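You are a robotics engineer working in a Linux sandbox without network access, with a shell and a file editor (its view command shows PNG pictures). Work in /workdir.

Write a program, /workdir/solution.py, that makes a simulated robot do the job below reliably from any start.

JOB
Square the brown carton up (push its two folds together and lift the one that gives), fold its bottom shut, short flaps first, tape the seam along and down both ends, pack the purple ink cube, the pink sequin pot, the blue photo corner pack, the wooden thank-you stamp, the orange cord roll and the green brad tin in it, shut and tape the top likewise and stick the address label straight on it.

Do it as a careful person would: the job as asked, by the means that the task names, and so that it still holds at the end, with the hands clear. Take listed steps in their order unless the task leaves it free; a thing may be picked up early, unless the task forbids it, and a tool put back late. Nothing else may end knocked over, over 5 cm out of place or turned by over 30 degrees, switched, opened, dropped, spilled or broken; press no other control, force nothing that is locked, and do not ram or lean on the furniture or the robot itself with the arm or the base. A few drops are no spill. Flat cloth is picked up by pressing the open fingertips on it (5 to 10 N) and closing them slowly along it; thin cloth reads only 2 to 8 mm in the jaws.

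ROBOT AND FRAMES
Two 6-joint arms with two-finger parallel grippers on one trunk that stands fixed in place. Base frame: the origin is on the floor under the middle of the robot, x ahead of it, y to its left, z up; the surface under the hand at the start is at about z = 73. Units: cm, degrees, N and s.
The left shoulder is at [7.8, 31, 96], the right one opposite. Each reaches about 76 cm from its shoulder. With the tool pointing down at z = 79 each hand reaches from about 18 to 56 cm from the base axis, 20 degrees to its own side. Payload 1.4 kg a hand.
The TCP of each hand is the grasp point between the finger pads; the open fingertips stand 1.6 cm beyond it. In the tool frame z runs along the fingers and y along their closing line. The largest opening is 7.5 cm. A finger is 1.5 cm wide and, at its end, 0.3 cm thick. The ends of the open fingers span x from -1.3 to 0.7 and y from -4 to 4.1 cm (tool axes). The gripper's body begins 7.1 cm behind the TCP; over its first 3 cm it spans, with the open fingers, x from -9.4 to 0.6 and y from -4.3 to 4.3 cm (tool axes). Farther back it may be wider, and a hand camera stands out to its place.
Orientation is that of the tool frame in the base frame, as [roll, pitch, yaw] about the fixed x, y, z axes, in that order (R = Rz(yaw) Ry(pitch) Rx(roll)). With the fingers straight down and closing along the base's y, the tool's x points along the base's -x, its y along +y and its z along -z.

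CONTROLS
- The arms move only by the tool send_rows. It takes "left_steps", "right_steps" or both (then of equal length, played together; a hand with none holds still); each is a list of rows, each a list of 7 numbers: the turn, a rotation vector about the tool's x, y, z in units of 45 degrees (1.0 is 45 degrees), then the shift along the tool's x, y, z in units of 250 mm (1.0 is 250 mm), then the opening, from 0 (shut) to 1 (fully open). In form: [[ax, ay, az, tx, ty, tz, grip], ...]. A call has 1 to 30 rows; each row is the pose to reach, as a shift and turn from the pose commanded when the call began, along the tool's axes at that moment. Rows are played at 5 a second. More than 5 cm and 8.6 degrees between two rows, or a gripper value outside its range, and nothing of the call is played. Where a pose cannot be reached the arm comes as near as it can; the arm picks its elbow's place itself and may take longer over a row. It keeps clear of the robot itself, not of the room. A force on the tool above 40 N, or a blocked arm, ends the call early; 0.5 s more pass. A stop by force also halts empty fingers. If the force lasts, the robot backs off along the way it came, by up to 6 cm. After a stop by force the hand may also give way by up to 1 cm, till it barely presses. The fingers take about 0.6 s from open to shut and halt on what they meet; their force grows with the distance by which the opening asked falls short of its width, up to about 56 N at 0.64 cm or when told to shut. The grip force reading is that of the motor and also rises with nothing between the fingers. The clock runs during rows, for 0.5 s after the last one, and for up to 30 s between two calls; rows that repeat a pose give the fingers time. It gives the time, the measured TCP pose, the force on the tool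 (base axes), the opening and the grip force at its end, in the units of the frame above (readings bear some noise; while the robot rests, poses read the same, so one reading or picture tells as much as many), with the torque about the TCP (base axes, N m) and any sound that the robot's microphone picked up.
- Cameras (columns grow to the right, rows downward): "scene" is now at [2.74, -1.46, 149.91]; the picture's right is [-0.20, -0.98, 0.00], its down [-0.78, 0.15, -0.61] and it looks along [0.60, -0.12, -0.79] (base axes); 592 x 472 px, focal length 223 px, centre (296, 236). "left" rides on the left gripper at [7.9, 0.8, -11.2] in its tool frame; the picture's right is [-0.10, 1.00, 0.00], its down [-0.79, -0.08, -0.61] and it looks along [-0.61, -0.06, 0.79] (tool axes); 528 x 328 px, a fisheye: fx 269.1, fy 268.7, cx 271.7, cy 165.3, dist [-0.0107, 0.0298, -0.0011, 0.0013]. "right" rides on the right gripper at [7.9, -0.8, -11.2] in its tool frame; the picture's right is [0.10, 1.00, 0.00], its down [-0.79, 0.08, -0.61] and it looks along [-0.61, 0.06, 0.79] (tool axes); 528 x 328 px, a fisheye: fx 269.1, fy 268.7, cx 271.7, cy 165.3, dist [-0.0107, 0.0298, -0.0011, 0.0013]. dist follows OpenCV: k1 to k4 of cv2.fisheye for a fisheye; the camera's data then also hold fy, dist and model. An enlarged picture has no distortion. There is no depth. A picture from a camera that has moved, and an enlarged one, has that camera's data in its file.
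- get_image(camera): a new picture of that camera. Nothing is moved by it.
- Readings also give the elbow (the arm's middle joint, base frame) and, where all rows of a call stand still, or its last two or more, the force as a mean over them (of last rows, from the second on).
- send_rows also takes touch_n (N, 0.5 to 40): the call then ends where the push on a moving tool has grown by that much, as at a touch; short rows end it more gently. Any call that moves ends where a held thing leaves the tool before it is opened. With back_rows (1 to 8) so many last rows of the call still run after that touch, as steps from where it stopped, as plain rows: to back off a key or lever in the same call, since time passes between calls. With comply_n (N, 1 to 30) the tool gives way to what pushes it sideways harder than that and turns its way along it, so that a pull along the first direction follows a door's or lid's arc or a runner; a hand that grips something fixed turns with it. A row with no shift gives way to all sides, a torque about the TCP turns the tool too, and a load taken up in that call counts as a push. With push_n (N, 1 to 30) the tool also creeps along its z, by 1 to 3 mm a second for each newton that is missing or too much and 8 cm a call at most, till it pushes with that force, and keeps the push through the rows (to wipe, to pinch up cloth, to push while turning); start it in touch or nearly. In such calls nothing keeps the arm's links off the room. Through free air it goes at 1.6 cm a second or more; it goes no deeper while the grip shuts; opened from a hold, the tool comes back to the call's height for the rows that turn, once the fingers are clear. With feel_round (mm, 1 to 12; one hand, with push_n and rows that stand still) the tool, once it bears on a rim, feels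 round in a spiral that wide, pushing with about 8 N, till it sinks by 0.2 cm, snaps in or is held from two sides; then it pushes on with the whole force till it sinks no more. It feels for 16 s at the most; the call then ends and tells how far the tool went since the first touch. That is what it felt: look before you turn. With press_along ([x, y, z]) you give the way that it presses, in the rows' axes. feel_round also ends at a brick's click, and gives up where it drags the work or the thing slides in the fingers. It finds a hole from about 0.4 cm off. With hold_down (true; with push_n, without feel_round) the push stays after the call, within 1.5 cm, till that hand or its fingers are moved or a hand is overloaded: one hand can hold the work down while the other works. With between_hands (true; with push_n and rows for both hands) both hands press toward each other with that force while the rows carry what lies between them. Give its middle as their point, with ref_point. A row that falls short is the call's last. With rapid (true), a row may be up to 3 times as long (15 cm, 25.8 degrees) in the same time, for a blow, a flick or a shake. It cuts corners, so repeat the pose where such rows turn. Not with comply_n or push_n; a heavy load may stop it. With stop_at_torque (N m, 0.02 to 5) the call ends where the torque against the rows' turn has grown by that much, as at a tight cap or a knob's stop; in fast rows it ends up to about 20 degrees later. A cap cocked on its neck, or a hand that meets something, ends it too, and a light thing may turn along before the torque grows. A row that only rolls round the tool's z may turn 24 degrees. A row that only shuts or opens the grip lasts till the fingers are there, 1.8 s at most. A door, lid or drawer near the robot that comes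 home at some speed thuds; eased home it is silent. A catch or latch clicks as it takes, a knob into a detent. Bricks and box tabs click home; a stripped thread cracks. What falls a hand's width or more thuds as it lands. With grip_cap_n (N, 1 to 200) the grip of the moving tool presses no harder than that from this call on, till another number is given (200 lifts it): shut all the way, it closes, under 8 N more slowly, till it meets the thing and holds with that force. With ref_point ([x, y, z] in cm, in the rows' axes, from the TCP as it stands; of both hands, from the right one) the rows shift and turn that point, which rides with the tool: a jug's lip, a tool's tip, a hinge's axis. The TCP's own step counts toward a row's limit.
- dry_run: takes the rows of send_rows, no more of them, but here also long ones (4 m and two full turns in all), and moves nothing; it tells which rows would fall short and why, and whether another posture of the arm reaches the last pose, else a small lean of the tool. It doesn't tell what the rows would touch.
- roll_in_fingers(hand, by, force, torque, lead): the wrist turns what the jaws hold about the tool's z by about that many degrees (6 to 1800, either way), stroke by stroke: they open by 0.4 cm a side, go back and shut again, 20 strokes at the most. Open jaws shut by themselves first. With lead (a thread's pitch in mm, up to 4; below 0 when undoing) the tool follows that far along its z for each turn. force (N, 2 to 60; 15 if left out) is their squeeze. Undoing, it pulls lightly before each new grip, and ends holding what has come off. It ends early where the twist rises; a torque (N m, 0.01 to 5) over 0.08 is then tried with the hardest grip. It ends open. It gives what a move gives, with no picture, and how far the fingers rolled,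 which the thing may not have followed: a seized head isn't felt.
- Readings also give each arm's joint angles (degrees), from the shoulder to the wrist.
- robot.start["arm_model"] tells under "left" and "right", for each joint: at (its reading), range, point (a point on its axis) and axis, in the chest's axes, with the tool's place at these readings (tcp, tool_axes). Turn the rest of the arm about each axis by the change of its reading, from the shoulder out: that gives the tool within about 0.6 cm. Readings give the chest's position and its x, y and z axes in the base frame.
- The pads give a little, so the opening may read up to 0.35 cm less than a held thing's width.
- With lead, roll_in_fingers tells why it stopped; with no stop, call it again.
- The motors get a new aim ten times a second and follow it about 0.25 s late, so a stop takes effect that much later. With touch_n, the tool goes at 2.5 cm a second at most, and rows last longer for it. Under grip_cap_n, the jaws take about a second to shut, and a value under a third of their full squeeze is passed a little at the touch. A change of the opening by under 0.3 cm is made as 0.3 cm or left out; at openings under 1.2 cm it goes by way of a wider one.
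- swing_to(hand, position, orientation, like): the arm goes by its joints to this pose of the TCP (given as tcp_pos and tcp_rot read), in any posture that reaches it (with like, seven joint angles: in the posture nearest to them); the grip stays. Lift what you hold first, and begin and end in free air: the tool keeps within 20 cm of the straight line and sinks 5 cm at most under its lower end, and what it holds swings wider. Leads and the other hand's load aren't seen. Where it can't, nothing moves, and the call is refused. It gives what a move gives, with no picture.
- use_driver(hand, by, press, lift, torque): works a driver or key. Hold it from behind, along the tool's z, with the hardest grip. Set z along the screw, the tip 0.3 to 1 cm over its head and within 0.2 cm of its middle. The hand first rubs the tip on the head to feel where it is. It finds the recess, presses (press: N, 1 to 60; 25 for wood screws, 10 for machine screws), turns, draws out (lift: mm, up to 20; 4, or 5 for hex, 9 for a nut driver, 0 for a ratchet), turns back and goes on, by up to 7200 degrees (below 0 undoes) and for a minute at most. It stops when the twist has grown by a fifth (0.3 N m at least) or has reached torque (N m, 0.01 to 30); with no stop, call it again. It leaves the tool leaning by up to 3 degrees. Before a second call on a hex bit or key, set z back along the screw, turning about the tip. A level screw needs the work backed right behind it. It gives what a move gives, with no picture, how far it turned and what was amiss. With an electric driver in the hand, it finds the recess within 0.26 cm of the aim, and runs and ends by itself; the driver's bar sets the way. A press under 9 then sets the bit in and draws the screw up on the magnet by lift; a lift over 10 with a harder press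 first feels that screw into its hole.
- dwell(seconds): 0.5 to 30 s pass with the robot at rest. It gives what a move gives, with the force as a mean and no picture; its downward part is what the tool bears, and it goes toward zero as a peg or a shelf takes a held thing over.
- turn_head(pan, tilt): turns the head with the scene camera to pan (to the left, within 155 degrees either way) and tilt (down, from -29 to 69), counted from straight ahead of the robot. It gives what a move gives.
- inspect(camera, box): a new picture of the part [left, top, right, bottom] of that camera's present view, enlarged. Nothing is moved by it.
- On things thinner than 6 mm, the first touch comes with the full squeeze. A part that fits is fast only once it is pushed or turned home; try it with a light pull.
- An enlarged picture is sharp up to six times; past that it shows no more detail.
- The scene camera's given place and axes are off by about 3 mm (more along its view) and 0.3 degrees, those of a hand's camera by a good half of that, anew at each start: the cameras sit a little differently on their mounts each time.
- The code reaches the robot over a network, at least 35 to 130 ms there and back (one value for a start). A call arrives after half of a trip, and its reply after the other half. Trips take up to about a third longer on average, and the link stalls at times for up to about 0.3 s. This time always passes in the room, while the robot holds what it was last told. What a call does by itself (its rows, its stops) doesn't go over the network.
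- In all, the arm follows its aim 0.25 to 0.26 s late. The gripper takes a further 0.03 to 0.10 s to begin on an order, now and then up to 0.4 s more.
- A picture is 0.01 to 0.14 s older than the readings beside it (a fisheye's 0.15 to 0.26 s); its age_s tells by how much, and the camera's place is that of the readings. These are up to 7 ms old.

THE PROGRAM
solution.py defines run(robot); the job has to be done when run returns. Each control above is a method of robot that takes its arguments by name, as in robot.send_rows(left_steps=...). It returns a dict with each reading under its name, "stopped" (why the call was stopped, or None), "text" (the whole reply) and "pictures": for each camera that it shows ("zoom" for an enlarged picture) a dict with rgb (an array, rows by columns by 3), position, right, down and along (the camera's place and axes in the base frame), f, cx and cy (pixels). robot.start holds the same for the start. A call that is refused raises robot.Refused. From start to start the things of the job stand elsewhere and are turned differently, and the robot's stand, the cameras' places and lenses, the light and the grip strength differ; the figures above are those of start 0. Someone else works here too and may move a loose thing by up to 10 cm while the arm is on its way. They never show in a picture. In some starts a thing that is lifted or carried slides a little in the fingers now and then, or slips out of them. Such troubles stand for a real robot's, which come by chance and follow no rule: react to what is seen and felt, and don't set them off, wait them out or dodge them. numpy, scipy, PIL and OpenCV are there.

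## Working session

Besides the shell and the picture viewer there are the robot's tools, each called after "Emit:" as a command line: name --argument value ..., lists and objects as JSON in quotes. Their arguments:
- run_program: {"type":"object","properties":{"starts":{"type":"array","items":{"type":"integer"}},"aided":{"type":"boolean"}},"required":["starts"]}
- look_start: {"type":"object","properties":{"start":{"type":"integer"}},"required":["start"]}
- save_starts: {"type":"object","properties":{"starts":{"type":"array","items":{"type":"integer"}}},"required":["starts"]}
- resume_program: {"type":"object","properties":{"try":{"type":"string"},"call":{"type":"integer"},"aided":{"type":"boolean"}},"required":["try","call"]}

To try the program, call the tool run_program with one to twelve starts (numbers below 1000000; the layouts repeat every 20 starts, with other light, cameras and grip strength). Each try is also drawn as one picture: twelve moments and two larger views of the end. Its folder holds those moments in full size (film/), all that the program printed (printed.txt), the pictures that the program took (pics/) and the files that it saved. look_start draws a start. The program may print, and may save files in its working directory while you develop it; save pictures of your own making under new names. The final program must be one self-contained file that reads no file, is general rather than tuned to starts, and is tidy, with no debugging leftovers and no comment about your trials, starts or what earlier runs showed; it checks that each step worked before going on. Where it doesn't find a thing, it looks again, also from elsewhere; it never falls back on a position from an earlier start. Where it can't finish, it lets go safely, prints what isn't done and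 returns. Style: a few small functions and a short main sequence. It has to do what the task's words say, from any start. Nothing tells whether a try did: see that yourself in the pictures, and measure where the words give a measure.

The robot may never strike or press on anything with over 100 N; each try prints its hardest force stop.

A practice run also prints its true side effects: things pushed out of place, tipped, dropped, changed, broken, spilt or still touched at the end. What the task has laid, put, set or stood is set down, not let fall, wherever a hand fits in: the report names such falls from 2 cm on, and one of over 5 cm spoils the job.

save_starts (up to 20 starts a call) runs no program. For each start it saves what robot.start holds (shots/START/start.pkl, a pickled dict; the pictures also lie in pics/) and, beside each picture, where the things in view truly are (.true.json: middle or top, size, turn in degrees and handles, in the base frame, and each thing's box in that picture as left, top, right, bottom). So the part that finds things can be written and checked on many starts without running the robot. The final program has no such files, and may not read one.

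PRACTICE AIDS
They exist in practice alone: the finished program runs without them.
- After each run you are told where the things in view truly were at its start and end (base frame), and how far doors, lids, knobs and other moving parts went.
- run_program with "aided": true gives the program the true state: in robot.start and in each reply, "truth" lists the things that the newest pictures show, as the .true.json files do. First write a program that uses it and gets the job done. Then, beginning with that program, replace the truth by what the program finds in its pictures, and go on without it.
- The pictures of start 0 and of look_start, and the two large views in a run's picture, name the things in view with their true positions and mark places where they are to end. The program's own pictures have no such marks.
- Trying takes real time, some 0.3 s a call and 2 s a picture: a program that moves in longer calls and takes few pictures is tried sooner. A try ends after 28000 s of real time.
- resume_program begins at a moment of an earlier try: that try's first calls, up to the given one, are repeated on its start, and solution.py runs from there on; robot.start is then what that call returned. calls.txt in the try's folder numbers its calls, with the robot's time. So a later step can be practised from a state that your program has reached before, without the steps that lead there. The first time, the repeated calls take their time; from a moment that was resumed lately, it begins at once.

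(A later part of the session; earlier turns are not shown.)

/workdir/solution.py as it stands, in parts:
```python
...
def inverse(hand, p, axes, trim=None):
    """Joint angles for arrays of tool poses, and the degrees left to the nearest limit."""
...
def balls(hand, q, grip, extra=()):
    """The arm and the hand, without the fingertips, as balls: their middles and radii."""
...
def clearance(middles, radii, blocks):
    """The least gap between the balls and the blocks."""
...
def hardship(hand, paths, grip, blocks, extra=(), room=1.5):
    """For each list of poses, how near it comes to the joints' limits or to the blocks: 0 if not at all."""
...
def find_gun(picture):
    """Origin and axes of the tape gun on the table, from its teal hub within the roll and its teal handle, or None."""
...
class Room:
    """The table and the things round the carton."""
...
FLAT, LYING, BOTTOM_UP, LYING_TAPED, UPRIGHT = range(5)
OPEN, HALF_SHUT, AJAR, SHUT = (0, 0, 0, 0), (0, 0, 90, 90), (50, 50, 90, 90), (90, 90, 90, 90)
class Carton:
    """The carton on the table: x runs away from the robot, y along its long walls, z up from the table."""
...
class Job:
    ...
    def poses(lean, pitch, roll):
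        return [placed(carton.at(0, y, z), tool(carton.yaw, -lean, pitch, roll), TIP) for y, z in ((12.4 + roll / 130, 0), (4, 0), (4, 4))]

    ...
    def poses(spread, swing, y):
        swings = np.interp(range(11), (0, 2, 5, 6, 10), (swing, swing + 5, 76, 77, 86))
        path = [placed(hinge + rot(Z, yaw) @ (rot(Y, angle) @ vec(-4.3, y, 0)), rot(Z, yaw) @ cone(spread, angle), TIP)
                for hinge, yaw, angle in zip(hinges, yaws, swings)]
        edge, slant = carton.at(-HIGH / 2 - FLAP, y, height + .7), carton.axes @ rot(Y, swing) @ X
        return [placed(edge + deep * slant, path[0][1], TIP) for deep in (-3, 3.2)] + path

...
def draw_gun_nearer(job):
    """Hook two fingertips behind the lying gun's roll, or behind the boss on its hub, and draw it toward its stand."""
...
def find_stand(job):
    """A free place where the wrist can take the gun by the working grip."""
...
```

```bash
cd /workdir; for s in 0 19 20 40 2 22; do echo "--- $s"; sed -n '/TEST/,$p' runs/117_start$s/log.txt | grep -v "^ \|^Trace" | cut -c1-200 | head -14; grep push runs/117_start$s/log.txt | tail -1; done
```

```text
--- 0
[97] push [ 73.5 -52.3  75.8] [ 73.2 -49.7  75.5]
--- 19
[97] push [ 72.7 -51.2  75.8] [ 69.6 -51.1  75.5]
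--- 20
[94] ==== TEST wall 260 cpu 12
[95] easiest right (2.4, 0, 65) margin 14.0 gap 1.7 score 2.1 43.1
[98] STOPPED stopped in row 5 (right hand): the force on the tool changed by as much as was asked; the commanded pose now lies on the row's line, as far along as the tool got
[98] hooked [ 2.4 -0.1  2.4] [ 1.7 -1.2  0.9] [62.0, -62.6, 75.9] yaw -11.0 tilt 0 z [73.0, 78.8]
[99] drawn [-11.7   0.3   1.3] [ 4.2 -1.   5.7] [48.5, -62.4, 76.3] yaw -12.0 tilt 6 z [71.7, 80.8]
[102] easiest right (0, (18, 0), 0) margin 22.0 gap 5.1 score 0.0 0.0
[108] gun 2.2 [-3.1  1.5  0.4] [47.8, -62.1, 75.9] yaw -13.0 tilt 0 z [73.0, 78.8] [ 47.9 -62.5  73. ] -13.0
[117] done [44.9, -63.6, 75.9] yaw 24.0 tilt 0 z [73.0, 78.8]
[94] push [ 66.1 -62.9  75.8] [ 66.1 -62.   75.5]
--- 40
[99] ==== TEST wall 283 cpu 13
[100] easiest right (2.4, 20, 65) margin 22.0 gap 1.7 score 0.0 45.5
[103] STOPPED stopped in row 9 (right hand): the force on the tool changed by as much as was asked; the commanded pose now lies on the row's line, as far along as the tool got
[103] hooked [2.6 0.7 0.5] [ 1.4 -2.   0.4] [63.7, -51.1, 75.9] yaw -22.0 tilt 0 z [73.0, 78.8]
[104] drawn [-11.1  -3.7   0.2] [4.4 0.2 5.1] [50.9, -55.5, 75.9] yaw -22.0 tilt 0 z [73.0, 78.8]
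[107] easiest right (0, (18, 0), 0) margin 22.0 gap 4.8 score 0.0 0.0
[112] gun 2.2 [0.8 0.4 2.1] [50.5, -55.5, 75.9] yaw -22.0 tilt 0 z [73.0, 78.8] [ 50.7 -55.4  73. ] -21.5
[121] done [43.3, -64.0, 75.9] yaw 24.0 tilt 0 z [73.0, 78.8]
[99] push [ 67.9 -51.5  75.8] [ 67.  -52.5  75.5]
--- 2
[94] ==== TEST wall 258 cpu 12
[95] easiest right (2.4, 0, 70) margin 15.0 gap 0.4 score 3.0 48.0
[95] TIGHT way right 0.9 23
[97] STOPPED stopped in row 8 (right hand): the force on the tool changed by as much as was asked; the commanded pose now lies on the row's line, as far along as the tool got
[97] hooked [2.6 0.  0.4] [ 2.7 -1.8 -0.7] [65.9, -59.4, 75.9] yaw -21.0 tilt 0 z [73.0, 78.8]
[98] drawn [-11.8   0.2   0.1] [ 4.3 -1.2  4.7] [51.9, -58.9, 75.9] yaw -20.0 tilt 0 z [73.0, 78.8]
[101] easiest right (0, (18, 0), 0) margin 27.0 gap 5.1 score 0.0 0.0
[105] gun 2.2 [-1.8  0.8  1.2] [51.4, -58.6, 75.9] yaw -21.0 tilt 0 z [73.0, 78.8] [ 51.4 -58.7  73. ] -20.5
[114] done [45.7, -63.7, 75.9] yaw 26.0 tilt 0 z [73.0, 78.8]
[94] push [ 69.6 -60.   75.8] [ 69.9 -58.7  75.5]
--- 22
[94] ==== TEST wall 260 cpu 13
[95] easiest right (8, 20, 60) margin 18.0 gap 1.6 score 0.0 23.6
[97] STOPPED stopped in row 6 (right hand): the force on the tool changed by as much as was asked; the commanded pose now lies on the row's line, as far along as the tool got
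[97] hooked [7.4 2.6 0.5] [-2.5  2.   4.4] [58.8, -54.8, 75.9] yaw -5.0 tilt 0 z [73.0, 78.8]
[98] drawn [-5.3 -2.4  0.2] [ 4.3  1.2 12.6] [46.7, -59.6, 76.3] yaw -4.0 tilt 6 z [71.7, 80.8]
[101] easiest right (0, (18, 0), 0) margin 29.0 gap 5.1 score 0.0 0.0
[106] gun 2.2 [ 2.1 -1.3  2.4] [46.0, -59.1, 75.9] yaw -5.0 tilt 0 z [73.0, 78.8] [ 45.8 -60.   73. ] -4.5
[115] done [44.9, -63.2, 75.9] yaw 24.0 tilt 0 z [73.0, 78.8]
[94] push [ 62.6 -54.8  75.8] [ 62.2 -56.4  75.5]
```

```bash
cd /workdir && python3 build.py && cat > /tmp/b.py <<'E'
import sys,json; sys.path.insert(0,'/workdir')
import solution as S
from solution import *
from PIL import Image
np.set_printoptions(precision=1,suppress=True,linewidth=160)
def load(p):
    d=json.load(open(p+'.json')); d={k:(np.array(v) if isinstance(v,list) else v) for k,v in d.items()}; d['rgb']=np.array(Image.open(p+'.png').convert('RGB')); return d
D='/workdir/runs/116_start100/pics/'
room=Room(load(D+'007_zoom'))
class J(Job):
    def __init__(s): s.arms=None
job=J(); job.room=room; job.carton=Carton(48.1,-19.6,36,BOTTOM_UP,AJAR); job.gun_stand=find_stand(job)
old=S.easiest
class Stop(Exception): pass
def spy(hand,options,poses,grip,blocks,cost,room=1.5):
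    b=old(hand,options,poses,grip,blocks,cost,room=room); P=poses(*b)
    q,m=inverse(hand,np.array([p[0] for p in P]),np.array([p[1] for p in P]))
    print(b,'margin',m,'gap',clearance(*balls(hand,q,grip),blocks),hardship(hand,[P],grip,blocks,room=room)); raise Stop
S.easiest=spy
g=find_gun(load(D+'340_zoom'))
for d in ((0,0),(2,0),(4,0),(6,-2),(8,-4),(-3,6),(-3,12),(-5,20),(-12,0),(-20,-5),(-5,-22)):
    room.gun=(g[0]+(*d,0),g[1]); print(d,end=' ')
    try: draw_gun_nearer(job)
    except Stop: pass
E
python3 /tmp/b.py
```

```text
2008 lines; suspicious: []
(0, 0) (2.4, 10, 65) margin [13.  13.  56.6] gap [4.6 1.7 1.7] [4.]
(2, 0) (2.4, 0, 70) margin [15.3 13.1 42. ] gap [2.6 0.4 0.4] [6.7]
(4, 0) (2.4, -10, 70) margin [-0.4 -2.6 42.5] gap [ 0.6 -0.1  0.4] [483.9]
(6, -2) (2.4, -10, 70) margin [-24.4 -26.5  47.2] gap [1.7 0.6 0.4] [1611.5]
(8, -4) (2.4, -10, 70) margin [-48.8 -50.8  52.3] gap [3.  0.8 0.4] [2872.8]
(-3, 6) (2.4, 30, 60) margin [16.1 18.5 41.7] gap [6.1 3.1 3.1] [0.]
(-3, 12) (2.4, 40, 65) margin [25.3 26.3 33.5] gap [4.6 1.7 1.7] [0.]
(-5, 20) (2.4, 50, 55) margin [10.9 15.3 39.7] gap [1.9 0.5 4.1] [8.5]
(-12, 0) (8, 40, 55) margin [18.4 21.8 36.6] gap [7.9 2.9 2.9] [0.]
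(-20, -5) (8, 50, 35) margin [15.2 23.2 30.8] gap [9.7 7.  7. ] [0.]
(-5, -22) (2.4, -30, 70) margin [ 3.8  1.6 41.6] gap [5.4 0.4 0.4] [148.2]
```

```bash
cd /workdir && python3 build.py && python3 -c "import solution; print('ok')" && cp solution.py final_v2.py && diff final_v1.py final_v2.py | head -60
```

```text
2008 lines; suspicious: []
ok
1175c1175
<     """Press a fingertip on the lying gun's hub and draw it toward its stand."""
---
>     """Hook two fingertips behind the lying gun's roll, or behind the boss on its hub, and draw it toward its stand."""
1177,1179c1177,1178
<     hub = vec(*(origin + axes @ HUB)[:2], TABLE + 5.6)
<     way = (job.gun_stand[0] - hub) * (1, 1, 0)
<     way *= 14 / max(14, np.linalg.norm(way))
---
>     hub = vec(*(origin + axes @ HUB)[:2], TABLE + 5.4)
>     back = heading(hub - job.gun_stand[0])
1181,1182c1180,1182
<     def poses(yaw, pitch):
<         return [placed(hub + by, tool(yaw, 0, pitch), TIP) for by in (3 * Z, -Z, way)]
---
>     def poses(beyond, yaw, pitch):
>         ahead, hook = rot(Z, yaw) @ X, hub - 1.5 * (beyond > 5) * Z
>         return [placed(hook + far * ahead + z * Z, tool(yaw, 0, pitch), CORNER) for far, z in ((beyond, 4.5), (beyond, -.5), (beyond - 14, -.5))]
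1184,1189c1184,1194
<     above, *_ = poses(*easiest("right", (range(-60, 1, 15), range(10, 71, 10)), poses, 0, job.blocks()[:1] + job.carton.blocks(), lambda yaw, pitch: pitch / 3))
<     job.travel("right", above, 0)
<     arms.shift(.7, right=-4.5 * Z, touch_n=6)
<     p, axes = arms.pose("right")
<     arms.play({"right": [braced("right", p + by, axes, (-9 * Z, TIP)) for by in (0, way)]}, 1)
<     arms.shift(right=6 * Z)
---
>     def cost(beyond, yaw, pitch):
>         return (beyond < 5) * (20 if axes[2, 2] > 0 else 100) + abs(wrap(yaw - back)) / 2 + pitch / 3
> 
>     options = (2.4, 8), range(-60, 61, 10), range(10, 71, 5)
>     above, low, end = poses(*easiest("right", options, poses, .15, job.blocks()[:1] + [job.room.card] + job.carton.blocks(), cost, room=.5))
>     job.travel("right", above, .15)
>     arms.settle({"right": above}, .3)
>     arms.shift(.7, right=low[0] - above[0] - Z, touch_n=6)
>     p = vec(*low[0][:2], max(low[0][2], arms.pose("right")[0][2]))
>     arms.play({"right": [braced("right", p + by, low[1], (-6 * Z, CORNER)) for by in (0, end[0] - low[0])]}, 1)
>     arms.shift(right=9 * Z)
```

Emit:
run_program --starts '[100,120,121,125,126,128,130,132,135,138,139,137]' --aided false

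```text
start 100: the program ran to its end; ended at 1786 s after 829 calls; force stops 0; side effects: none; picture: runs/118_start100/film.png
truly, at the start (base frame, cm): brown carton middle [55.8, -20.5, 73.2], turned -85.0 degrees; purple ink cube middle [56.6, 5.8, 74.6], turned 105.0 degrees; brown carton inside top [51.3, -20.8, 80.8], turned -85.0 degrees; pink sequin pot middle [54.1, 13.0, 74.8], turned 110.0 degrees; blue photo corner pack middle [51.7, 20.2, 74.7], turned 106.0 degrees; wooden thank-you stamp middle [49.4, 3.4, 74.7], turned 111.0 degrees; orange cord roll middle [46.9, 10.5, 74.9], turned 107.0 degrees; green brad tin middle [44.5, 17.7, 74.5], turned 112.0 degrees; address label middle [68.8, 4.6, 80.5], turned -105.0 degrees; window handle middle [49.4, 47.9, 110.7], turned to 0.0 degrees (shut 0.0, open 90.0); brown carton left bottom flap middle [47.0, -17.7, 73.8], turned to 0.0 degrees (shut 90.0, open 0.0); brown carton front bottom flap middle [46.9, -21.2, 73.2], turned to 0.0 degrees (shut 90.0, open 0.0); brown carton left wall middle [55.5, -17.0, 73.8], turned to 2.0 degrees (shut 90.0, open 0.0); brown carton back bottom flap middle [48.2, -36.1, 74.1], turned to 0.0 degrees (shut 90.0, open 0.0); supplies tray middle [50.5, 11.8, 73.5], turned 109.0 degrees; brown carton back wall middle [57.1, -35.4, 74.1], turned to 178.0 degrees (shut 90.0, open 0.0)
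truly, at the end (base frame, cm): brown carton middle [54.0, -15.9, 78.2], turned -53.0 degrees; purple ink cube middle [48.1, -12.4, 74.9], turned -137.0 degrees; brown carton inside top [47.9, -20.5, 73.8], turned -53.0 degrees; pink sequin pot middle [50.6, -26.7, 75.1], turned 54.0 degrees; blue photo corner pack middle [43.6, -18.1, 75.0], turned -66.0 degrees; wooden thank-you stamp middle [53.6, -21.7, 75.0], turned -53.0 degrees; orange cord roll middle [50.0, -17.1, 75.1], turned 113.0 degrees; green brad tin middle [47.9, -22.9, 74.6], turned 28.0 degrees; address label middle [45.1, -23.0, 83.5], turned -143.0 degrees; brown carton back wall middle [42.1, -25.6, 78.2], turned to 92.5 degrees (shut 90.0, open 0.0); brown carton back top flap middle [45.1, -23.3, 83.3], turned to 90.2 degrees (shut 90.0, open 0.0)
truly, parts that move: window handle turns from 0 (shut) to 90 (open) degrees: 0 at the start, 0 to 0 on the way, 0 at the end; brown carton left bottom flap turns from 90 (shut) to 0 (open) degrees: 0 at the start, 0 to 145.7 on the way, 89.7 at the end; brown carton front bottom flap turns from 90 (shut) to 0 (open) degrees: 0 at the start, 0 to 90.4 on the way, 90 at the end; brown carton left wall turns from 90 (shut) to 0 (open) degrees: 2 at the start, 2 to 135 on the way, 87.5 at the end; brown carton back bottom flap turns from 90 (shut) to 0 (open) degrees: 0 at the start, -7.6 to 90.3 on the way, 90 at the end; brown carton back wall turns from 90 (shut) to 0 (open) degrees: 178 at the start, 45 to 178 on the way, 92.5 at the end; brown carton left top flap turns from 90 (shut) to 0 (open) degrees: 0 at the start, -1.4 to 146.9 on the way, 89.9 at the end; brown carton front top flap turns from 90 (shut) to 0 (open) degrees: 0 at the start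, -0.2 to 90.3 on the way, 90.2 at the end
The carton is packed, taped and labelled.

start 120: the program ran to its end; ended at 1635 s after 783 calls; force stops 0; side effects: none; picture: runs/118_start120/film.png
truly, at the start (base frame, cm): brown carton middle [55.8, -20.5, 73.2], turned -85.0 degrees; purple ink cube middle [56.6, 5.8, 74.6], turned 105.0 degrees; brown carton inside top [51.3, -20.8, 80.8], turned -85.0 degrees; pink sequin pot middle [54.1, 13.0, 74.8], turned 110.0 degrees; blue photo corner pack middle [51.7, 20.2, 74.7], turned 106.0 degrees; wooden thank-you stamp middle [49.4, 3.4, 74.7], turned 111.0 degrees; orange cord roll middle [46.9, 10.5, 74.9], turned 107.0 degrees; green brad tin middle [44.5, 17.7, 74.5], turned 112.0 degrees; address label middle [68.8, 4.6, 80.5], turned -105.0 degrees; window handle middle [49.4, 47.9, 110.7], turned to 0.0 degrees (shut 0.0, open 90.0); brown carton left bottom flap middle [47.0, -17.7, 73.8], turned to 0.0 degrees (shut 90.0, open 0.0); brown carton front bottom flap middle [46.9, -21.2, 73.2], turned to 0.0 degrees (shut 90.0, open 0.0); brown carton left wall middle [55.5, -17.0, 73.8], turned to 2.0 degrees (shut 90.0, open 0.0); brown carton back bottom flap middle [48.2, -36.1, 74.1], turned to 0.0 degrees (shut 90.0, open 0.0); supplies tray middle [50.5, 11.8, 73.5], turned 109.0 degrees; brown carton left top flap middle [64.0, -16.2, 73.8], turned to 0.0 degrees (shut 90.0, open 0.0)
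truly, at the end (base frame, cm): brown carton middle [53.9, -15.3, 78.2], turned -53.0 degrees; purple ink cube middle [48.0, -11.9, 74.9], turned 36.0 degrees; brown carton inside top [47.8, -19.9, 73.8], turned -53.0 degrees; pink sequin pot middle [51.0, -26.0, 75.1], turned -72.0 degrees; blue photo corner pack middle [44.0, -17.8, 75.0], turned -61.0 degrees; wooden thank-you stamp middle [54.0, -20.5, 75.0], turned -53.0 degrees; orange cord roll middle [50.3, -16.7, 74.9], turned 113.0 degrees; green brad tin middle [47.9, -22.2, 74.4], turned 50.0 degrees; address label middle [45.2, -22.4, 83.6], turned -142.0 degrees; window handle middle [49.4, 47.9, 110.7], turned to 0.0 degrees (shut 0.0, open 90.0); brown carton back wall middle [42.0, -25.1, 78.2], turned to 92.5 degrees (shut 90.0, open 0.0)
truly, parts that move: window handle turns from 0 (shut) to 90 (open) degrees: 0 at the start, 0 to 0 on the way, 0 at the end; brown carton left bottom flap turns from 90 (shut) to 0 (open) degrees: 0 at the start, 0 to 145.1 on the way, 89.7 at the end; brown carton front bottom flap turns from 90 (shut) to 0 (open) degrees: 0 at the start, 0 to 90.4 on the way, 90 at the end; brown carton left wall turns from 90 (shut) to 0 (open) degrees: 2 at the start, 2 to 135 on the way, 87.5 at the end; brown carton back bottom flap turns from 90 (shut) to 0 (open) degrees: 0 at the start, -8.8 to 90.3 on the way, 90 at the end; brown carton left top flap turns from 90 (shut) to 0 (open) degrees: 0 at the start, -1.5 to 147.6 on the way, 89.9 at the end; brown carton front top flap turns from 90 (shut) to 0 (open) degrees: 0 at the start, -1.5 to 90.3 on the way, 90.2 at the end; brown carton back wall turns from 90 (shut) to 0 (open) degrees: 178 at the start, 45 to 178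 on the way, 92.5 at the end
The carton is packed, taped and labelled.

start 121: the program ran to its end; ended at 1778 s after 824 calls; force stops 0; side effects: none; picture: runs/118_start121/film.png
truly, at the start (base frame, cm): purple ink cube middle [35.2, 30.9, 74.6], turned -102.0 degrees; brown carton inside top [37.4, -11.5, 80.8], turned -106.0 degrees; pink sequin pot middle [34.1, 23.4, 74.8], turned -97.0 degrees; blue photo corner pack middle [33.0, 15.9, 74.7], turned -101.0 degrees; wooden thank-you stamp middle [42.7, 29.8, 74.7], turned -96.0 degrees; orange cord roll middle [41.6, 22.3, 74.9], turned -100.0 degrees; green brad tin middle [40.5, 14.8, 74.5], turned -95.0 degrees; address label middle [55.6, 11.2, 80.5], turned -80.0 degrees; brown carton left bottom flap middle [34.5, -7.0, 73.8], turned to 0.0 degrees (shut 90.0, open 0.0); brown carton front bottom flap middle [33.2, -10.2, 73.2], turned to 0.0 degrees (shut 90.0, open 0.0); brown carton left wall middle [42.7, -9.3, 73.8], turned to 2.0 degrees (shut 90.0, open 0.0); brown carton back bottom flap middle [29.0, -24.6, 74.1], turned to 0.0 degrees (shut 90.0, open 0.0); supplies tray middle [37.9, 22.8, 73.5], turned -98.0 degrees; brown carton back wall middle [37.5, -27.1, 74.1], turned to 178.0 degrees (shut 90.0, open 0.0); brown carton left top flap middle [50.8, -11.7, 73.8], turned to 0.0 degrees (shut 90.0, open 0.0); brown carton front top flap middle [50.2, -15.2, 73.2], turned to 0.0 degrees (shut 90.0, open 0.0)
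truly, at the end (base frame, cm): purple ink cube middle [41.4, -10.2, 74.9], turned 45.0 degrees; pink sequin pot middle [44.2, -24.5, 75.1], turned -129.0 degrees; blue photo corner pack middle [37.8, -15.5, 75.0], turned 128.0 degrees; wooden thank-you stamp middle [47.1, -19.6, 75.0], turned -55.0 degrees; orange cord roll middle [43.9, -14.8, 75.0], turned 85.0 degrees; green brad tin middle [41.3, -20.4, 74.4], turned 102.0 degrees; address label middle [39.0, -20.6, 83.5], turned -143.0 degrees; window handle middle [39.4, 52.9, 110.7], turned to 0.0 degrees (shut 0.0, open 90.0); supplies tray middle [37.9, 22.8, 73.5], turned -98.0 degrees; brown carton back wall middle [35.7, -23.3, 78.2], turned to 92.5 degrees (shut 90.0, open 0.0); brown carton back top flap middle [38.7, -21.0, 83.3], turned to 90.2 degrees (shut 90.0, open 0.0); teal tape gun middle [46.3, -50.6, 75.9], turned 2.0 degrees; brown carton right top flap middle [45.9, -24.5, 82.9], turned to 89.9 degrees (shut 90.0, open 0.0)
truly, parts that move: brown carton left bottom flap turns from 90 (shut) to 0 (open) degrees: 0 at the start, 0 to 144.9 on the way, 89.7 at the end; brown carton front bottom flap turns from 90 (shut) to 0 (open) degrees: 0 at the start, 0 to 90.4 on the way, 90 at the end; brown carton left wall turns from 90 (shut) to 0 (open) degrees: 2 at the start, 2 to 135 on the way, 87.5 at the end; brown carton back bottom flap turns from 90 (shut) to 0 (open) degrees: 0 at the start, -8.8 to 90.3 on the way, 90 at the end; brown carton back wall turns from 90 (shut) to 0 (open) degrees: 178 at the start, 45 to 178 on the way, 92.5 at the end; brown carton left top flap turns from 90 (shut) to 0 (open) degrees: 0 at the start, -1.5 to 147.4 on the way, 89.9 at the end; brown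 carton front top flap turns from 90 (shut) to 0 (open) degrees: 0 at the start, -1.3 to 90.3 on the way, 90.2 at the end; window handle turns from 0 (shut) to 90 (open) degrees: 0 at the start, 0 to 0 on the way, 0 at the end
The carton is packed, taped and labelled.

start 125: the program ran to its end; ended at 1669 s after 782 calls; force stops 0; side effects: none; picture: runs/118_start125/film.png
truly, at the start (base frame, cm): brown carton middle [50.6, -16.7, 73.2], turned -88.0 degrees; purple ink cube middle [35.7, 21.6, 74.6], turned -92.0 degrees; brown carton inside top [46.2, -16.8, 80.8], turned -88.0 degrees; pink sequin pot middle [36.0, 14.0, 74.8], turned -87.0 degrees; blue photo corner pack middle [36.3, 6.4, 74.7], turned -91.0 degrees; wooden thank-you stamp middle [43.3, 21.9, 74.7], turned -86.0 degrees; orange cord roll middle [43.6, 14.3, 74.9], turned -90.0 degrees; green brad tin middle [43.9, 6.7, 74.5], turned -85.0 degrees; address label middle [55.5, 11.8, 80.5], turned -79.0 degrees; supplies tray middle [39.8, 14.1, 73.5], turned -88.0 degrees; label feeder middle [58.1, 12.2, 76.7], turned -79.0 degrees; brown carton left bottom flap middle [42.0, -13.5, 73.8], turned to 0.0 degrees (shut 90.0, open 0.0); brown carton front bottom flap middle [41.7, -17.0, 73.2], turned to 0.0 degrees (shut 90.0, open 0.0); brown carton back bottom flap middle [42.2, -32.0, 74.1], turned to 0.0 degrees (shut 90.0, open 0.0); brown carton left wall middle [50.5, -13.2, 73.8], turned to 2.0 degrees (shut 90.0, open 0.0); brown carton back wall middle [51.1, -31.7, 74.1], turned to 178.0 degrees (shut 90.0, open 0.0)
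truly, at the end (base frame, cm): brown carton middle [47.8, -16.0, 78.2], turned -56.0 degrees; brown carton inside top [41.4, -20.3, 73.8], turned -56.0 degrees; blue photo corner pack middle [37.9, -17.8, 75.0], turned 113.0 degrees; wooden thank-you stamp middle [47.5, -21.8, 75.0], turned -58.0 degrees; orange cord roll middle [44.0, -16.8, 74.9], turned -116.0 degrees; green brad tin middle [41.6, -22.7, 74.6], turned 16.0 degrees; address label middle [38.8, -22.5, 83.5], turned -146.0 degrees; supplies tray middle [39.8, 14.1, 73.5], turned -88.0 degrees; brown carton back wall middle [35.4, -25.1, 78.2], turned to 92.5 degrees (shut 90.0, open 0.0); brown carton back top flap middle [38.5, -22.9, 83.3], turned to 90.2 degrees (shut 90.0, open 0.0); brown carton right top flap middle [45.5, -26.7, 82.9], turned to 89.9 degrees (shut 90.0, open 0.0); teal tape gun middle [47.5, -53.6, 75.9], turned 15.0 degrees
truly, parts that move: brown carton left bottom flap turns from 90 (shut) to 0 (open) degrees: 0 at the start, 0 to 143.2 on the way, 89.7 at the end; brown carton front bottom flap turns from 90 (shut) to 0 (open) degrees: 0 at the start, -0.8 to 90.4 on the way, 90 at the end; brown carton back bottom flap turns from 90 (shut) to 0 (open) degrees: 0 at the start, -5.2 to 90.3 on the way, 90 at the end; brown carton left wall turns from 90 (shut) to 0 (open) degrees: 2 at the start, 2 to 135.1 on the way, 87.5 at the end; brown carton back wall turns from 90 (shut) to 0 (open) degrees: 178 at the start, 45 to 178 on the way, 92.5 at the end; brown carton left top flap turns from 90 (shut) to 0 (open) degrees: 0 at the start, -0.5 to 145.8 on the way, 89.9 at the end; brown carton front top flap turns from 90 (shut) to 0 (open) degrees: 0 at the start, -1.3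 to 90.3 on the way, 90.1 at the end; brown carton back top flap turns from 90 (shut) to 0 (open) degrees: 0 at the start, -0.3 to 90.4 on the way, 90.2 at the end
The carton is packed, taped and labelled.

start 126: the program ran to its end; ended at 1636 s after 767 calls; force stops 0; side effects: none; picture: runs/118_start126/film.png
truly, at the start (base frame, cm): brown carton middle [35.4, -14.5, 73.2], turned -78.0 degrees; purple ink cube middle [29.2, 24.3, 74.6], turned -94.0 degrees; brown carton inside top [31.0, -15.4, 80.8], turned -78.0 degrees; pink sequin pot middle [29.1, 16.7, 74.8], turned -89.0 degrees; blue photo corner pack middle [29.1, 9.1, 74.7], turned -93.0 degrees; wooden thank-you stamp middle [36.8, 24.2, 74.7], turned -88.0 degrees; orange cord roll middle [36.7, 16.6, 74.9], turned -92.0 degrees; green brad tin middle [36.7, 9.0, 74.5], turned -87.0 degrees; address label middle [49.2, 12.6, 80.5], turned -90.0 degrees; brown carton left wall middle [34.7, -11.0, 73.8], turned to 2.0 degrees (shut 90.0, open 0.0); supplies tray middle [32.9, 16.7, 73.5], turned -90.0 degrees; brown carton left top flap middle [43.0, -9.3, 73.8], turned to 0.0 degrees (shut 90.0, open 0.0); brown carton front top flap middle [44.1, -12.6, 73.2], turned to 0.0 degrees (shut 90.0, open 0.0); brown carton left bottom flap middle [26.4, -12.8, 73.8], turned to 0.0 degrees (shut 90.0, open 0.0); brown carton front bottom flap middle [26.7, -16.3, 73.2], turned to 0.0 degrees (shut 90.0, open 0.0); brown carton back wall middle [38.5, -29.1, 74.1], turned to 178.0 degrees (shut 90.0, open 0.0)
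truly, at the end (base frame, cm): brown carton middle [48.0, -15.1, 78.2], turned -54.0 degrees; purple ink cube middle [41.9, -11.6, 74.9], turned -136.0 degrees; brown carton inside top [41.8, -19.6, 73.8], turned -54.0 degrees; pink sequin pot middle [44.5, -25.5, 75.1], turned 82.0 degrees; blue photo corner pack middle [39.1, -18.1, 75.0], turned 129.0 degrees; orange cord roll middle [44.2, -15.7, 75.1], turned 137.0 degrees; green brad tin middle [41.7, -21.7, 74.4], turned -104.0 degrees; address label middle [39.1, -21.8, 83.5], turned -143.0 degrees; supplies tray middle [33.0, 16.7, 73.5], turned -90.0 degrees; teal tape gun middle [37.2, -51.2, 75.9], turned 1.0 degrees; brown carton back wall middle [35.9, -24.7, 78.2], turned to 92.5 degrees (shut 90.0, open 0.0); brown carton back top flap middle [39.0, -22.4, 83.3], turned to 90.2 degrees (shut 90.0, open 0.0); brown carton right top flap middle [46.2, -25.9, 82.9], turned to 89.9 degrees (shut 90.0, open 0.0); label feeder middle [51.8, 12.6, 76.7], turned -90.0 degrees; brown carton right wall middle [48.5, -28.9, 78.2], turned to 87.5 degrees (shut 90.0, open 0.0)
truly, parts that move: brown carton left wall turns from 90 (shut) to 0 (open) degrees: 2 at the start, 2 to 134.9 on the way, 87.5 at the end; brown carton left top flap turns from 90 (shut) to 0 (open) degrees: 0 at the start, -1 to 147.6 on the way, 89.9 at the end; brown carton front top flap turns from 90 (shut) to 0 (open) degrees: 0 at the start, -0.2 to 90.3 on the way, 90.2 at the end; brown carton left bottom flap turns from 90 (shut) to 0 (open) degrees: 0 at the start, 0 to 147.5 on the way, 89.7 at the end; brown carton front bottom flap turns from 90 (shut) to 0 (open) degrees: 0 at the start, 0 to 90.4 on the way, 90 at the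 end; brown carton back wall turns from 90 (shut) to 0 (open) degrees: 178 at the start, 45.1 to 178 on the way, 92.5 at the end; brown carton back top flap turns from 90 (shut) to 0 (open) degrees: 0 at the start, -0.7 to 90.4 on the way, 90.2 at the end; brown carton back bottom flap turns from 90 (shut) to 0 (open) degrees: 0 at the start, -7.3 to 90.3 on the way, 90 at the end
The carton is packed, taped and labelled.

start 128: the program ran to its end; ended at 1695 s after 784 calls; force stops 0; side effects: none; picture: runs/118_start128/film.png
truly, at the start (base frame, cm): brown carton middle [50.5, -11.5, 73.2], turned -90.0 degrees; purple ink cube middle [40.2, 24.1, 74.6], turned -94.0 degrees; brown carton inside top [46.0, -11.5, 80.8], turned -90.0 degrees; pink sequin pot middle [40.2, 16.5, 74.8], turned -89.0 degrees; blue photo corner pack middle [40.2, 8.9, 74.7], turned -93.0 degrees; wooden thank-you stamp middle [47.8, 24.1, 74.7], turned -88.0 degrees; orange cord roll middle [47.8, 16.5, 74.9], turned -92.0 degrees; green brad tin middle [47.8, 8.9, 74.5], turned -87.0 degrees; address label middle [61.4, 14.0, 80.5], turned -90.0 degrees; brown carton front bottom flap middle [41.6, -11.5, 73.2], turned to 0.0 degrees (shut 90.0, open 0.0); brown carton left bottom flap middle [42.0, -8.0, 73.8], turned to 0.0 degrees (shut 90.0, open 0.0); brown carton back bottom flap middle [41.6, -26.5, 74.1], turned to 0.0 degrees (shut 90.0, open 0.0); brown carton left wall middle [50.5, -8.0, 73.8], turned to 2.0 degrees (shut 90.0, open 0.0); brown carton back wall middle [50.5, -26.5, 74.1], turned to 178.0 degrees (shut 90.0, open 0.0); supplies tray middle [44.0, 16.5, 73.5], turned -90.0 degrees; brown carton left top flap middle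 [59.0, -8.0, 73.8], turned to 0.0 degrees (shut 90.0, open 0.0)
truly, at the end (base frame, cm): brown carton middle [47.9, -15.2, 78.2], turned -53.0 degrees; brown carton inside top [41.8, -19.8, 73.8], turned -53.0 degrees; pink sequin pot middle [45.7, -27.4, 75.1], turned -79.0 degrees; blue photo corner pack middle [38.5, -16.9, 75.0], turned 129.0 degrees; wooden thank-you stamp middle [47.6, -20.8, 75.0], turned -55.0 degrees; orange cord roll middle [44.4, -16.1, 74.9], turned 11.0 degrees; green brad tin middle [42.6, -22.7, 74.7], turned 30.0 degrees; address label middle [39.3, -22.1, 83.5], turned -143.0 degrees; brown carton back wall middle [35.9, -24.8, 78.2], turned to 92.0 degrees (shut 90.0, open 0.0); brown carton back top flap middle [39.0, -22.5, 83.3], turned to 90.2 degrees (shut 90.0, open 0.0); supplies tray middle [44.0, 16.6, 73.5], turned -90.0 degrees; brown carton right top flap middle [46.2, -25.9, 82.9], turned to 89.9 degrees (shut 90.0, open 0.0)
truly, parts that move: brown carton front bottom flap turns from 90 (shut) to 0 (open) degrees: 0 at the start, 0 to 90.4 on the way, 90 at the end; brown carton left bottom flap turns from 90 (shut) to 0 (open) degrees: 0 at the start, 0 to 143.1 on the way, 89.7 at the end; brown carton back bottom flap turns from 90 (shut) to 0 (open) degrees: 0 at the start, -7 to 90.3 on the way, 90 at the end; brown carton left wall turns from 90 (shut) to 0 (open) degrees: 2 at the start, 2 to 135 on the way, 88 at the end; brown carton back wall turns from 90 (shut) to 0 (open) degrees: 178 at the start, 45 to 178 on the way, 92 at the end; brown carton left top flap turns from 90 (shut) to 0 (open) degrees: 0 at the start, -0.7 to 146.4 on the way, 89.9 at the end; brown carton front top flap turns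 from 90 (shut) to 0 (open) degrees: 0 at the start, -1.1 to 90.3 on the way, 90 at the end; window handle turns from 0 (shut) to 90 (open) degrees: 0 at the start, 0 to 0 on the way, 0 at the end
The carton is packed, taped and labelled.

start 130: the program ran to its end; ended at 1662 s after 773 calls; force stops 0; side effects: none; picture: runs/118_start130/film.png
truly, at the start (base frame, cm): brown carton middle [50.5, -16.5, 73.2], turned -90.0 degrees; purple ink cube middle [40.2, 19.1, 74.6], turned -94.0 degrees; brown carton inside top [46.0, -16.5, 80.8], turned -90.0 degrees; pink sequin pot middle [40.2, 11.5, 74.8], turned -89.0 degrees; blue photo corner pack middle [40.2, 3.9, 74.7], turned -93.0 degrees; wooden thank-you stamp middle [47.8, 19.1, 74.7], turned -88.0 degrees; orange cord roll middle [47.8, 11.5, 74.9], turned -92.0 degrees; green brad tin middle [47.8, 3.9, 74.5], turned -87.0 degrees; address label middle [61.4, 9.0, 80.5], turned -90.0 degrees; brown carton front bottom flap middle [41.6, -16.5, 73.2], turned to 0.0 degrees (shut 90.0, open 0.0); brown carton left bottom flap middle [42.0, -13.0, 73.8], turned to 0.0 degrees (shut 90.0, open 0.0); brown carton back bottom flap middle [41.6, -31.5, 74.1], turned to 0.0 degrees (shut 90.0, open 0.0); window handle middle [44.4, 52.9, 110.7], turned to 0.0 degrees (shut 0.0, open 90.0); brown carton left wall middle [50.5, -13.0, 73.8], turned to 2.0 degrees (shut 90.0, open 0.0); brown carton back wall middle [50.5, -31.5, 74.1], turned to 178.0 degrees (shut 90.0, open 0.0); brown carton front top flap middle [59.4, -16.5, 73.2], turned to 0.0 degrees (shut 90.0, open 0.0)
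truly, at the end (base frame, cm): brown carton middle [48.5, -14.4, 78.2], turned -54.0 degrees; purple ink cube middle [42.5, -10.5, 74.9], turned -137.0 degrees; brown carton inside top [42.2, -18.8, 73.8], turned -54.0 degrees; pink sequin pot middle [45.6, -26.2, 75.1], turned -16.0 degrees; blue photo corner pack middle [38.5, -16.3, 75.0], turned 128.0 degrees; wooden thank-you stamp middle [47.9, -20.3, 75.0], turned 123.0 degrees; orange cord roll middle [44.6, -15.0, 75.1], turned -177.0 degrees; green brad tin middle [42.7, -21.6, 74.6], turned 37.0 degrees; address label middle [40.0, -20.9, 83.5], turned -143.0 degrees; supplies tray middle [44.0, 11.5, 73.5], turned -90.0 degrees; brown carton back wall middle [36.3, -23.8, 78.2], turned to 92.5 degrees (shut 90.0, open 0.0); brown carton back top flap middle [39.5, -21.6, 83.3], turned to 90.2 degrees (shut 90.0, open 0.0)
truly, parts that move: brown carton front bottom flap turns from 90 (shut) to 0 (open) degrees: 0 at the start, -1.5 to 90.4 on the way, 90 at the end; brown carton left bottom flap turns from 90 (shut) to 0 (open) degrees: 0 at the start, 0 to 143.5 on the way, 89.7 at the end; brown carton back bottom flap turns from 90 (shut) to 0 (open) degrees: 0 at the start, -7.2 to 90.3 on the way, 90 at the end; window handle turns from 0 (shut) to 90 (open) degrees: 0 at the start, 0 to 0 on the way, 0 at the end; brown carton left wall turns from 90 (shut) to 0 (open) degrees: 2 at the start, 2 to 135 on the way, 87.5 at the end; brown carton back wall turns from 90 (shut) to 0 (open) degrees: 178 at the start, 45 to 178 on the way, 92.5 at the end; brown carton front top flap turns from 90 (shut) to 0 (open) degrees: 0 at the start, -0.3 to 90.3 on the way, 90 at the end; brown carton left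 top flap turns from 90 (shut) to 0 (open) degrees: 0 at the start, -1.6 to 147 on the way, 89.9 at the end
The carton is packed, taped and labelled.

start 132: the program ran to its end; ended at 1710 s after 797 calls; force stops 0; side effects: none; picture: runs/118_start132/film.png
truly, at the start (base frame, cm): brown carton middle [46.2, -16.2, 73.2], turned -95.0 degrees; purple ink cube middle [44.1, 20.5, 74.6], turned 90.0 degrees; brown carton inside top [41.8, -15.8, 80.8], turned -95.0 degrees; pink sequin pot middle [43.6, 28.1, 74.8], turned 95.0 degrees; blue photo corner pack middle [43.1, 35.6, 74.7], turned 91.0 degrees; wooden thank-you stamp middle [36.5, 20.0, 74.7], turned 96.0 degrees; orange cord roll middle [36.0, 27.5, 74.9], turned 92.0 degrees; green brad tin middle [35.5, 35.1, 74.5], turned 97.0 degrees; address label middle [54.1, 12.8, 80.5], turned -93.0 degrees; supplies tray middle [39.8, 27.8, 73.5], turned 94.0 degrees; brown carton left bottom flap middle [38.1, -11.9, 73.8], turned to 0.0 degrees (shut 90.0, open 0.0); brown carton front bottom flap middle [37.4, -15.4, 73.2], turned to 0.0 degrees (shut 90.0, open 0.0); label feeder middle [56.7, 12.7, 76.7], turned -93.0 degrees; brown carton left wall middle [46.5, -12.7, 73.8], turned to 2.0 degrees (shut 90.0, open 0.0); brown carton back bottom flap middle [36.1, -30.3, 74.1], turned to 0.0 degrees (shut 90.0, open 0.0); brown carton left top flap middle [55.0, -13.4, 73.8], turned to 0.0 degrees (shut 90.0, open 0.0)
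truly, at the end (base frame, cm): brown carton middle [49.0, -14.3, 78.2], turned -53.0 degrees; purple ink cube middle [42.9, -11.0, 74.9], turned 131.0 degrees; brown carton inside top [42.9, -18.9, 73.8], turned -53.0 degrees; wooden thank-you stamp middle [49.2, -20.3, 75.0], turned 134.0 degrees; green brad tin middle [42.8, -21.1, 74.4], turned 37.0 degrees; address label middle [40.4, -21.1, 83.5], turned -142.0 degrees; supplies tray middle [40.6, 28.6, 73.5], turned 97.0 degrees; brown carton back wall middle [37.2, -24.0, 78.2], turned to 92.5 degrees (shut 90.0, open 0.0); brown carton back top flap middle [40.2, -21.7, 83.3], turned to 90.2 degrees (shut 90.0, open 0.0); brown carton right top flap middle [47.4, -25.1, 82.9], turned to 89.9 degrees (shut 90.0, open 0.0); teal tape gun middle [49.7, -51.9, 75.9], turned 12.0 degrees
truly, parts that move: brown carton left bottom flap turns from 90 (shut) to 0 (open) degrees: 0 at the start, 0 to 144.5 on the way, 89.7 at the end; brown carton front bottom flap turns from 90 (shut) to 0 (open) degrees: 0 at the start, 0 to 90.4 on the way, 90 at the end; brown carton left wall turns from 90 (shut) to 0 (open) degrees: 2 at the start, 2 to 135 on the way, 87.5 at the end; brown carton back bottom flap turns from 90 (shut) to 0 (open) degrees: 0 at the start, -10.8 to 90.3 on the way, 90 at the end; brown carton left top flap turns from 90 (shut) to 0 (open) degrees: 0 at the start, -1.3 to 146.9 on the way, 89.9 at the end; window handle turns from 0 (shut) to 90 (open) degrees: 0 at the start, 0 to 0 on the way, 0 at the end; brown carton back wall turns from 90 (shut) to 0 (open) degrees: 178 at the start, 45 to 178 on the way, 92.5 at the end; brown carton front top flap turns from 90 (shut) to 0 (open) degrees: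 0 at the start, -1.3 to 90.3 on the way, 90.1 at the end
The carton is packed, taped and labelled.

start 135: the program ran to its end; ended at 1883 s after 884 calls; force stops 0; side effects: none; picture: runs/118_start135/film.png
truly, at the start (base frame, cm): brown carton middle [45.3, -15.8, 73.2], turned -60.0 degrees; purple ink cube middle [50.0, 14.0, 74.6], turned 90.0 degrees; brown carton inside top [41.4, -18.0, 80.8], turned -60.0 degrees; pink sequin pot middle [49.5, 21.6, 74.8], turned 95.0 degrees; blue photo corner pack middle [49.0, 29.2, 74.7], turned 91.0 degrees; wooden thank-you stamp middle [42.5, 13.5, 74.7], turned 96.0 degrees; orange cord roll middle [41.9, 21.0, 74.9], turned 92.0 degrees; green brad tin middle [41.4, 28.6, 74.5], turned 97.0 degrees; address label middle [64.4, 13.7, 80.5], turned -96.0 degrees; brown carton left bottom flap middle [36.2, -17.0, 73.8], turned to 0.0 degrees (shut 90.0, open 0.0); brown carton front bottom flap middle [37.6, -20.2, 73.2], turned to 0.0 degrees (shut 90.0, open 0.0); brown carton left wall middle [43.6, -12.7, 73.8], turned to 2.0 degrees (shut 90.0, open 0.0); window handle middle [44.4, 52.9, 110.7], turned to 0.0 degrees (shut 0.0, open 90.0); brown carton left top flap middle [50.9, -8.5, 73.8], turned to 0.0 degrees (shut 90.0, open 0.0); brown carton front top flap middle [53.0, -11.4, 73.2], turned to 0.0 degrees (shut 90.0, open 0.0); brown carton back bottom flap middle [45.0, -33.2, 74.1], turned to 0.0 degrees (shut 90.0, open 0.0)
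truly, at the end (base frame, cm): brown carton middle [48.3, -15.6, 78.2], turned -54.0 degrees; purple ink cube middle [42.4, -11.8, 74.9], turned -140.0 degrees; brown carton inside top [42.1, -20.1, 73.8], turned -54.0 degrees; pink sequin pot middle [45.4, -26.5, 75.1], turned 61.0 degrees; wooden thank-you stamp middle [48.7, -21.1, 75.0], turned 125.0 degrees; orange cord roll middle [45.1, -16.8, 74.9], turned 70.0 degrees; address label middle [39.8, -22.5, 83.5], turned -144.0 degrees; supplies tray middle [45.7, 21.3, 73.5], turned 94.0 degrees; brown carton back wall middle [36.3, -25.1, 78.2], turned to 92.5 degrees (shut 90.0, open 0.0); brown carton back top flap middle [39.4, -22.9, 83.3], turned to 90.2 degrees (shut 90.0, open 0.0); brown carton right top flap middle [46.6, -26.4, 82.9], turned to 89.9 degrees (shut 90.0, open 0.0)
truly, parts that move: brown carton left bottom flap turns from 90 (shut) to 0 (open) degrees: 0 at the start, 0 to 147 on the way, 89.7 at the end; brown carton front bottom flap turns from 90 (shut) to 0 (open) degrees: 0 at the start, 0 to 90.4 on the way, 90 at the end; brown carton left wall turns from 90 (shut) to 0 (open) degrees: 2 at the start, 2 to 135 on the way, 87.5 at the end; window handle turns from 0 (shut) to 90 (open) degrees: 0 at the start, 0 to 0 on the way, 0 at the end; brown carton left top flap turns from 90 (shut) to 0 (open) degrees: 0 at the start, 0 to 147.6 on the way, 89.9 at the end; brown carton front top flap turns from 90 (shut) to 0 (open) degrees: 0 at the start, -1.1 to 90.3 on the way, 90.2 at the end; brown carton back bottom flap turns from 90 (shut) to 0 (open) degrees: 0 at the start, -12.1 to 90.3 on the way, 90 at the end; brown carton back wall turns from 90 (shut) to 0 (open)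 degrees: 178 at the start, 45 to 178 on the way, 92.5 at the end
A setback in hold_and_tape: the tape gun was stopped or lost
The carton is packed, taped and labelled.

start 138: the program ran to its end; ended at 1779 s after 806 calls; force stops 1, the hardest at 40 N; side effects: none; picture: runs/118_start138/film.png
truly, at the start (base frame, cm): brown carton middle [35.5, -11.5, 73.2], turned -90.0 degrees; purple ink cube middle [30.3, 16.0, 74.6], turned 83.0 degrees; brown carton inside top [31.0, -11.5, 80.8], turned -90.0 degrees; pink sequin pot middle [30.7, 23.6, 74.8], turned 88.0 degrees; blue photo corner pack middle [31.1, 31.2, 74.7], turned 84.0 degrees; wooden thank-you stamp middle [22.7, 16.4, 74.7], turned 89.0 degrees; orange cord roll middle [23.1, 24.0, 74.9], turned 85.0 degrees; green brad tin middle [23.5, 31.6, 74.5], turned 90.0 degrees; address label middle [46.4, 14.0, 80.5], turned -90.0 degrees; brown carton left wall middle [35.5, -8.0, 73.8], turned to 2.0 degrees (shut 90.0, open 0.0); brown carton left bottom flap middle [27.0, -8.0, 73.8], turned to 0.0 degrees (shut 90.0, open 0.0); brown carton front bottom flap middle [26.6, -11.5, 73.2], turned to 0.0 degrees (shut 90.0, open 0.0); supplies tray middle [26.9, 23.8, 73.5], turned 87.0 degrees; brown carton left top flap middle [44.0, -8.0, 73.8], turned to 0.0 degrees (shut 90.0, open 0.0); label feeder middle [49.0, 14.0, 76.7], turned -90.0 degrees; brown carton front top flap middle [44.4, -11.5, 73.2], turned to 0.0 degrees (shut 90.0, open 0.0)
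truly, at the end (base frame, cm): purple ink cube middle [42.4, -11.1, 74.9], turned -143.0 degrees; brown carton inside top [41.9, -19.2, 73.8], turned -53.0 degrees; pink sequin pot middle [44.8, -25.5, 75.1], turned -102.0 degrees; blue photo corner pack middle [39.1, -17.6, 75.0], turned -51.0 degrees; wooden thank-you stamp middle [47.9, -19.7, 75.0], turned 127.0 degrees; orange cord roll middle [44.0, -14.9, 75.1], turned -19.0 degrees; green brad tin middle [41.8, -21.1, 74.4], turned 111.0 degrees; address label middle [46.9, 14.0, 80.6], turned -86.0 degrees; window handle middle [29.3, 57.9, 110.7], turned to 0.0 degrees (shut 0.0, open 90.0); supplies tray middle [26.1, 23.5, 73.5], turned 86.0 degrees; teal tape gun middle [36.6, -48.8, 75.9], turned 10.0 degrees; brown carton back wall middle [36.1, -24.3, 78.2], turned to 92.5 degrees (shut 90.0, open 0.0); brown carton back top flap middle [39.2, -22.0, 83.3], turned to 90.2 degrees (shut 90.0, open 0.0); label feeder middle [48.9, 14.1, 76.7], turned -87.0 degrees; brown carton right top flap middle [46.4, -25.4, 82.9], turned to 89.9 degrees (shut 90.0, open 0.0)
truly, parts that move: brown carton left wall turns from 90 (shut) to 0 (open) degrees: 2 at the start, 2 to 135 on the way, 87.5 at the end; brown carton left bottom flap turns from 90 (shut) to 0 (open) degrees: 0 at the start, 0 to 147.9 on the way, 89.7 at the end; brown carton front bottom flap turns from 90 (shut) to 0 (open) degrees: 0 at the start, -1 to 90.4 on the way, 90 at the end; brown carton left top flap turns from 90 (shut) to 0 (open) degrees: 0 at the start, 0 to 147 on the way, 89.9 at the end; brown carton front top flap turns from 90 (shut) to 0 (open) degrees: 0 at the start, -1.2 to 90.3 on the way, 90.1 at the end; brown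 carton back wall turns from 90 (shut) to 0 (open) degrees: 178 at the start, 45 to 178 on the way, 92.5 at the end; brown carton back bottom flap turns from 90 (shut) to 0 (open) degrees: 0 at the start, -17.3 to 90.3 on the way, 90 at the end; window handle turns from 0 (shut) to 90 (open) degrees: 0 at the start, 0 to 0 on the way, 0 at the end
Stopped, because the label is not straight on the top. Not done: stick the label on; put the tape gun back

start 139: the program ran to its end; ended at 1714 s after 814 calls; force stops 0; side effects: none; picture: runs/118_start139/film.png
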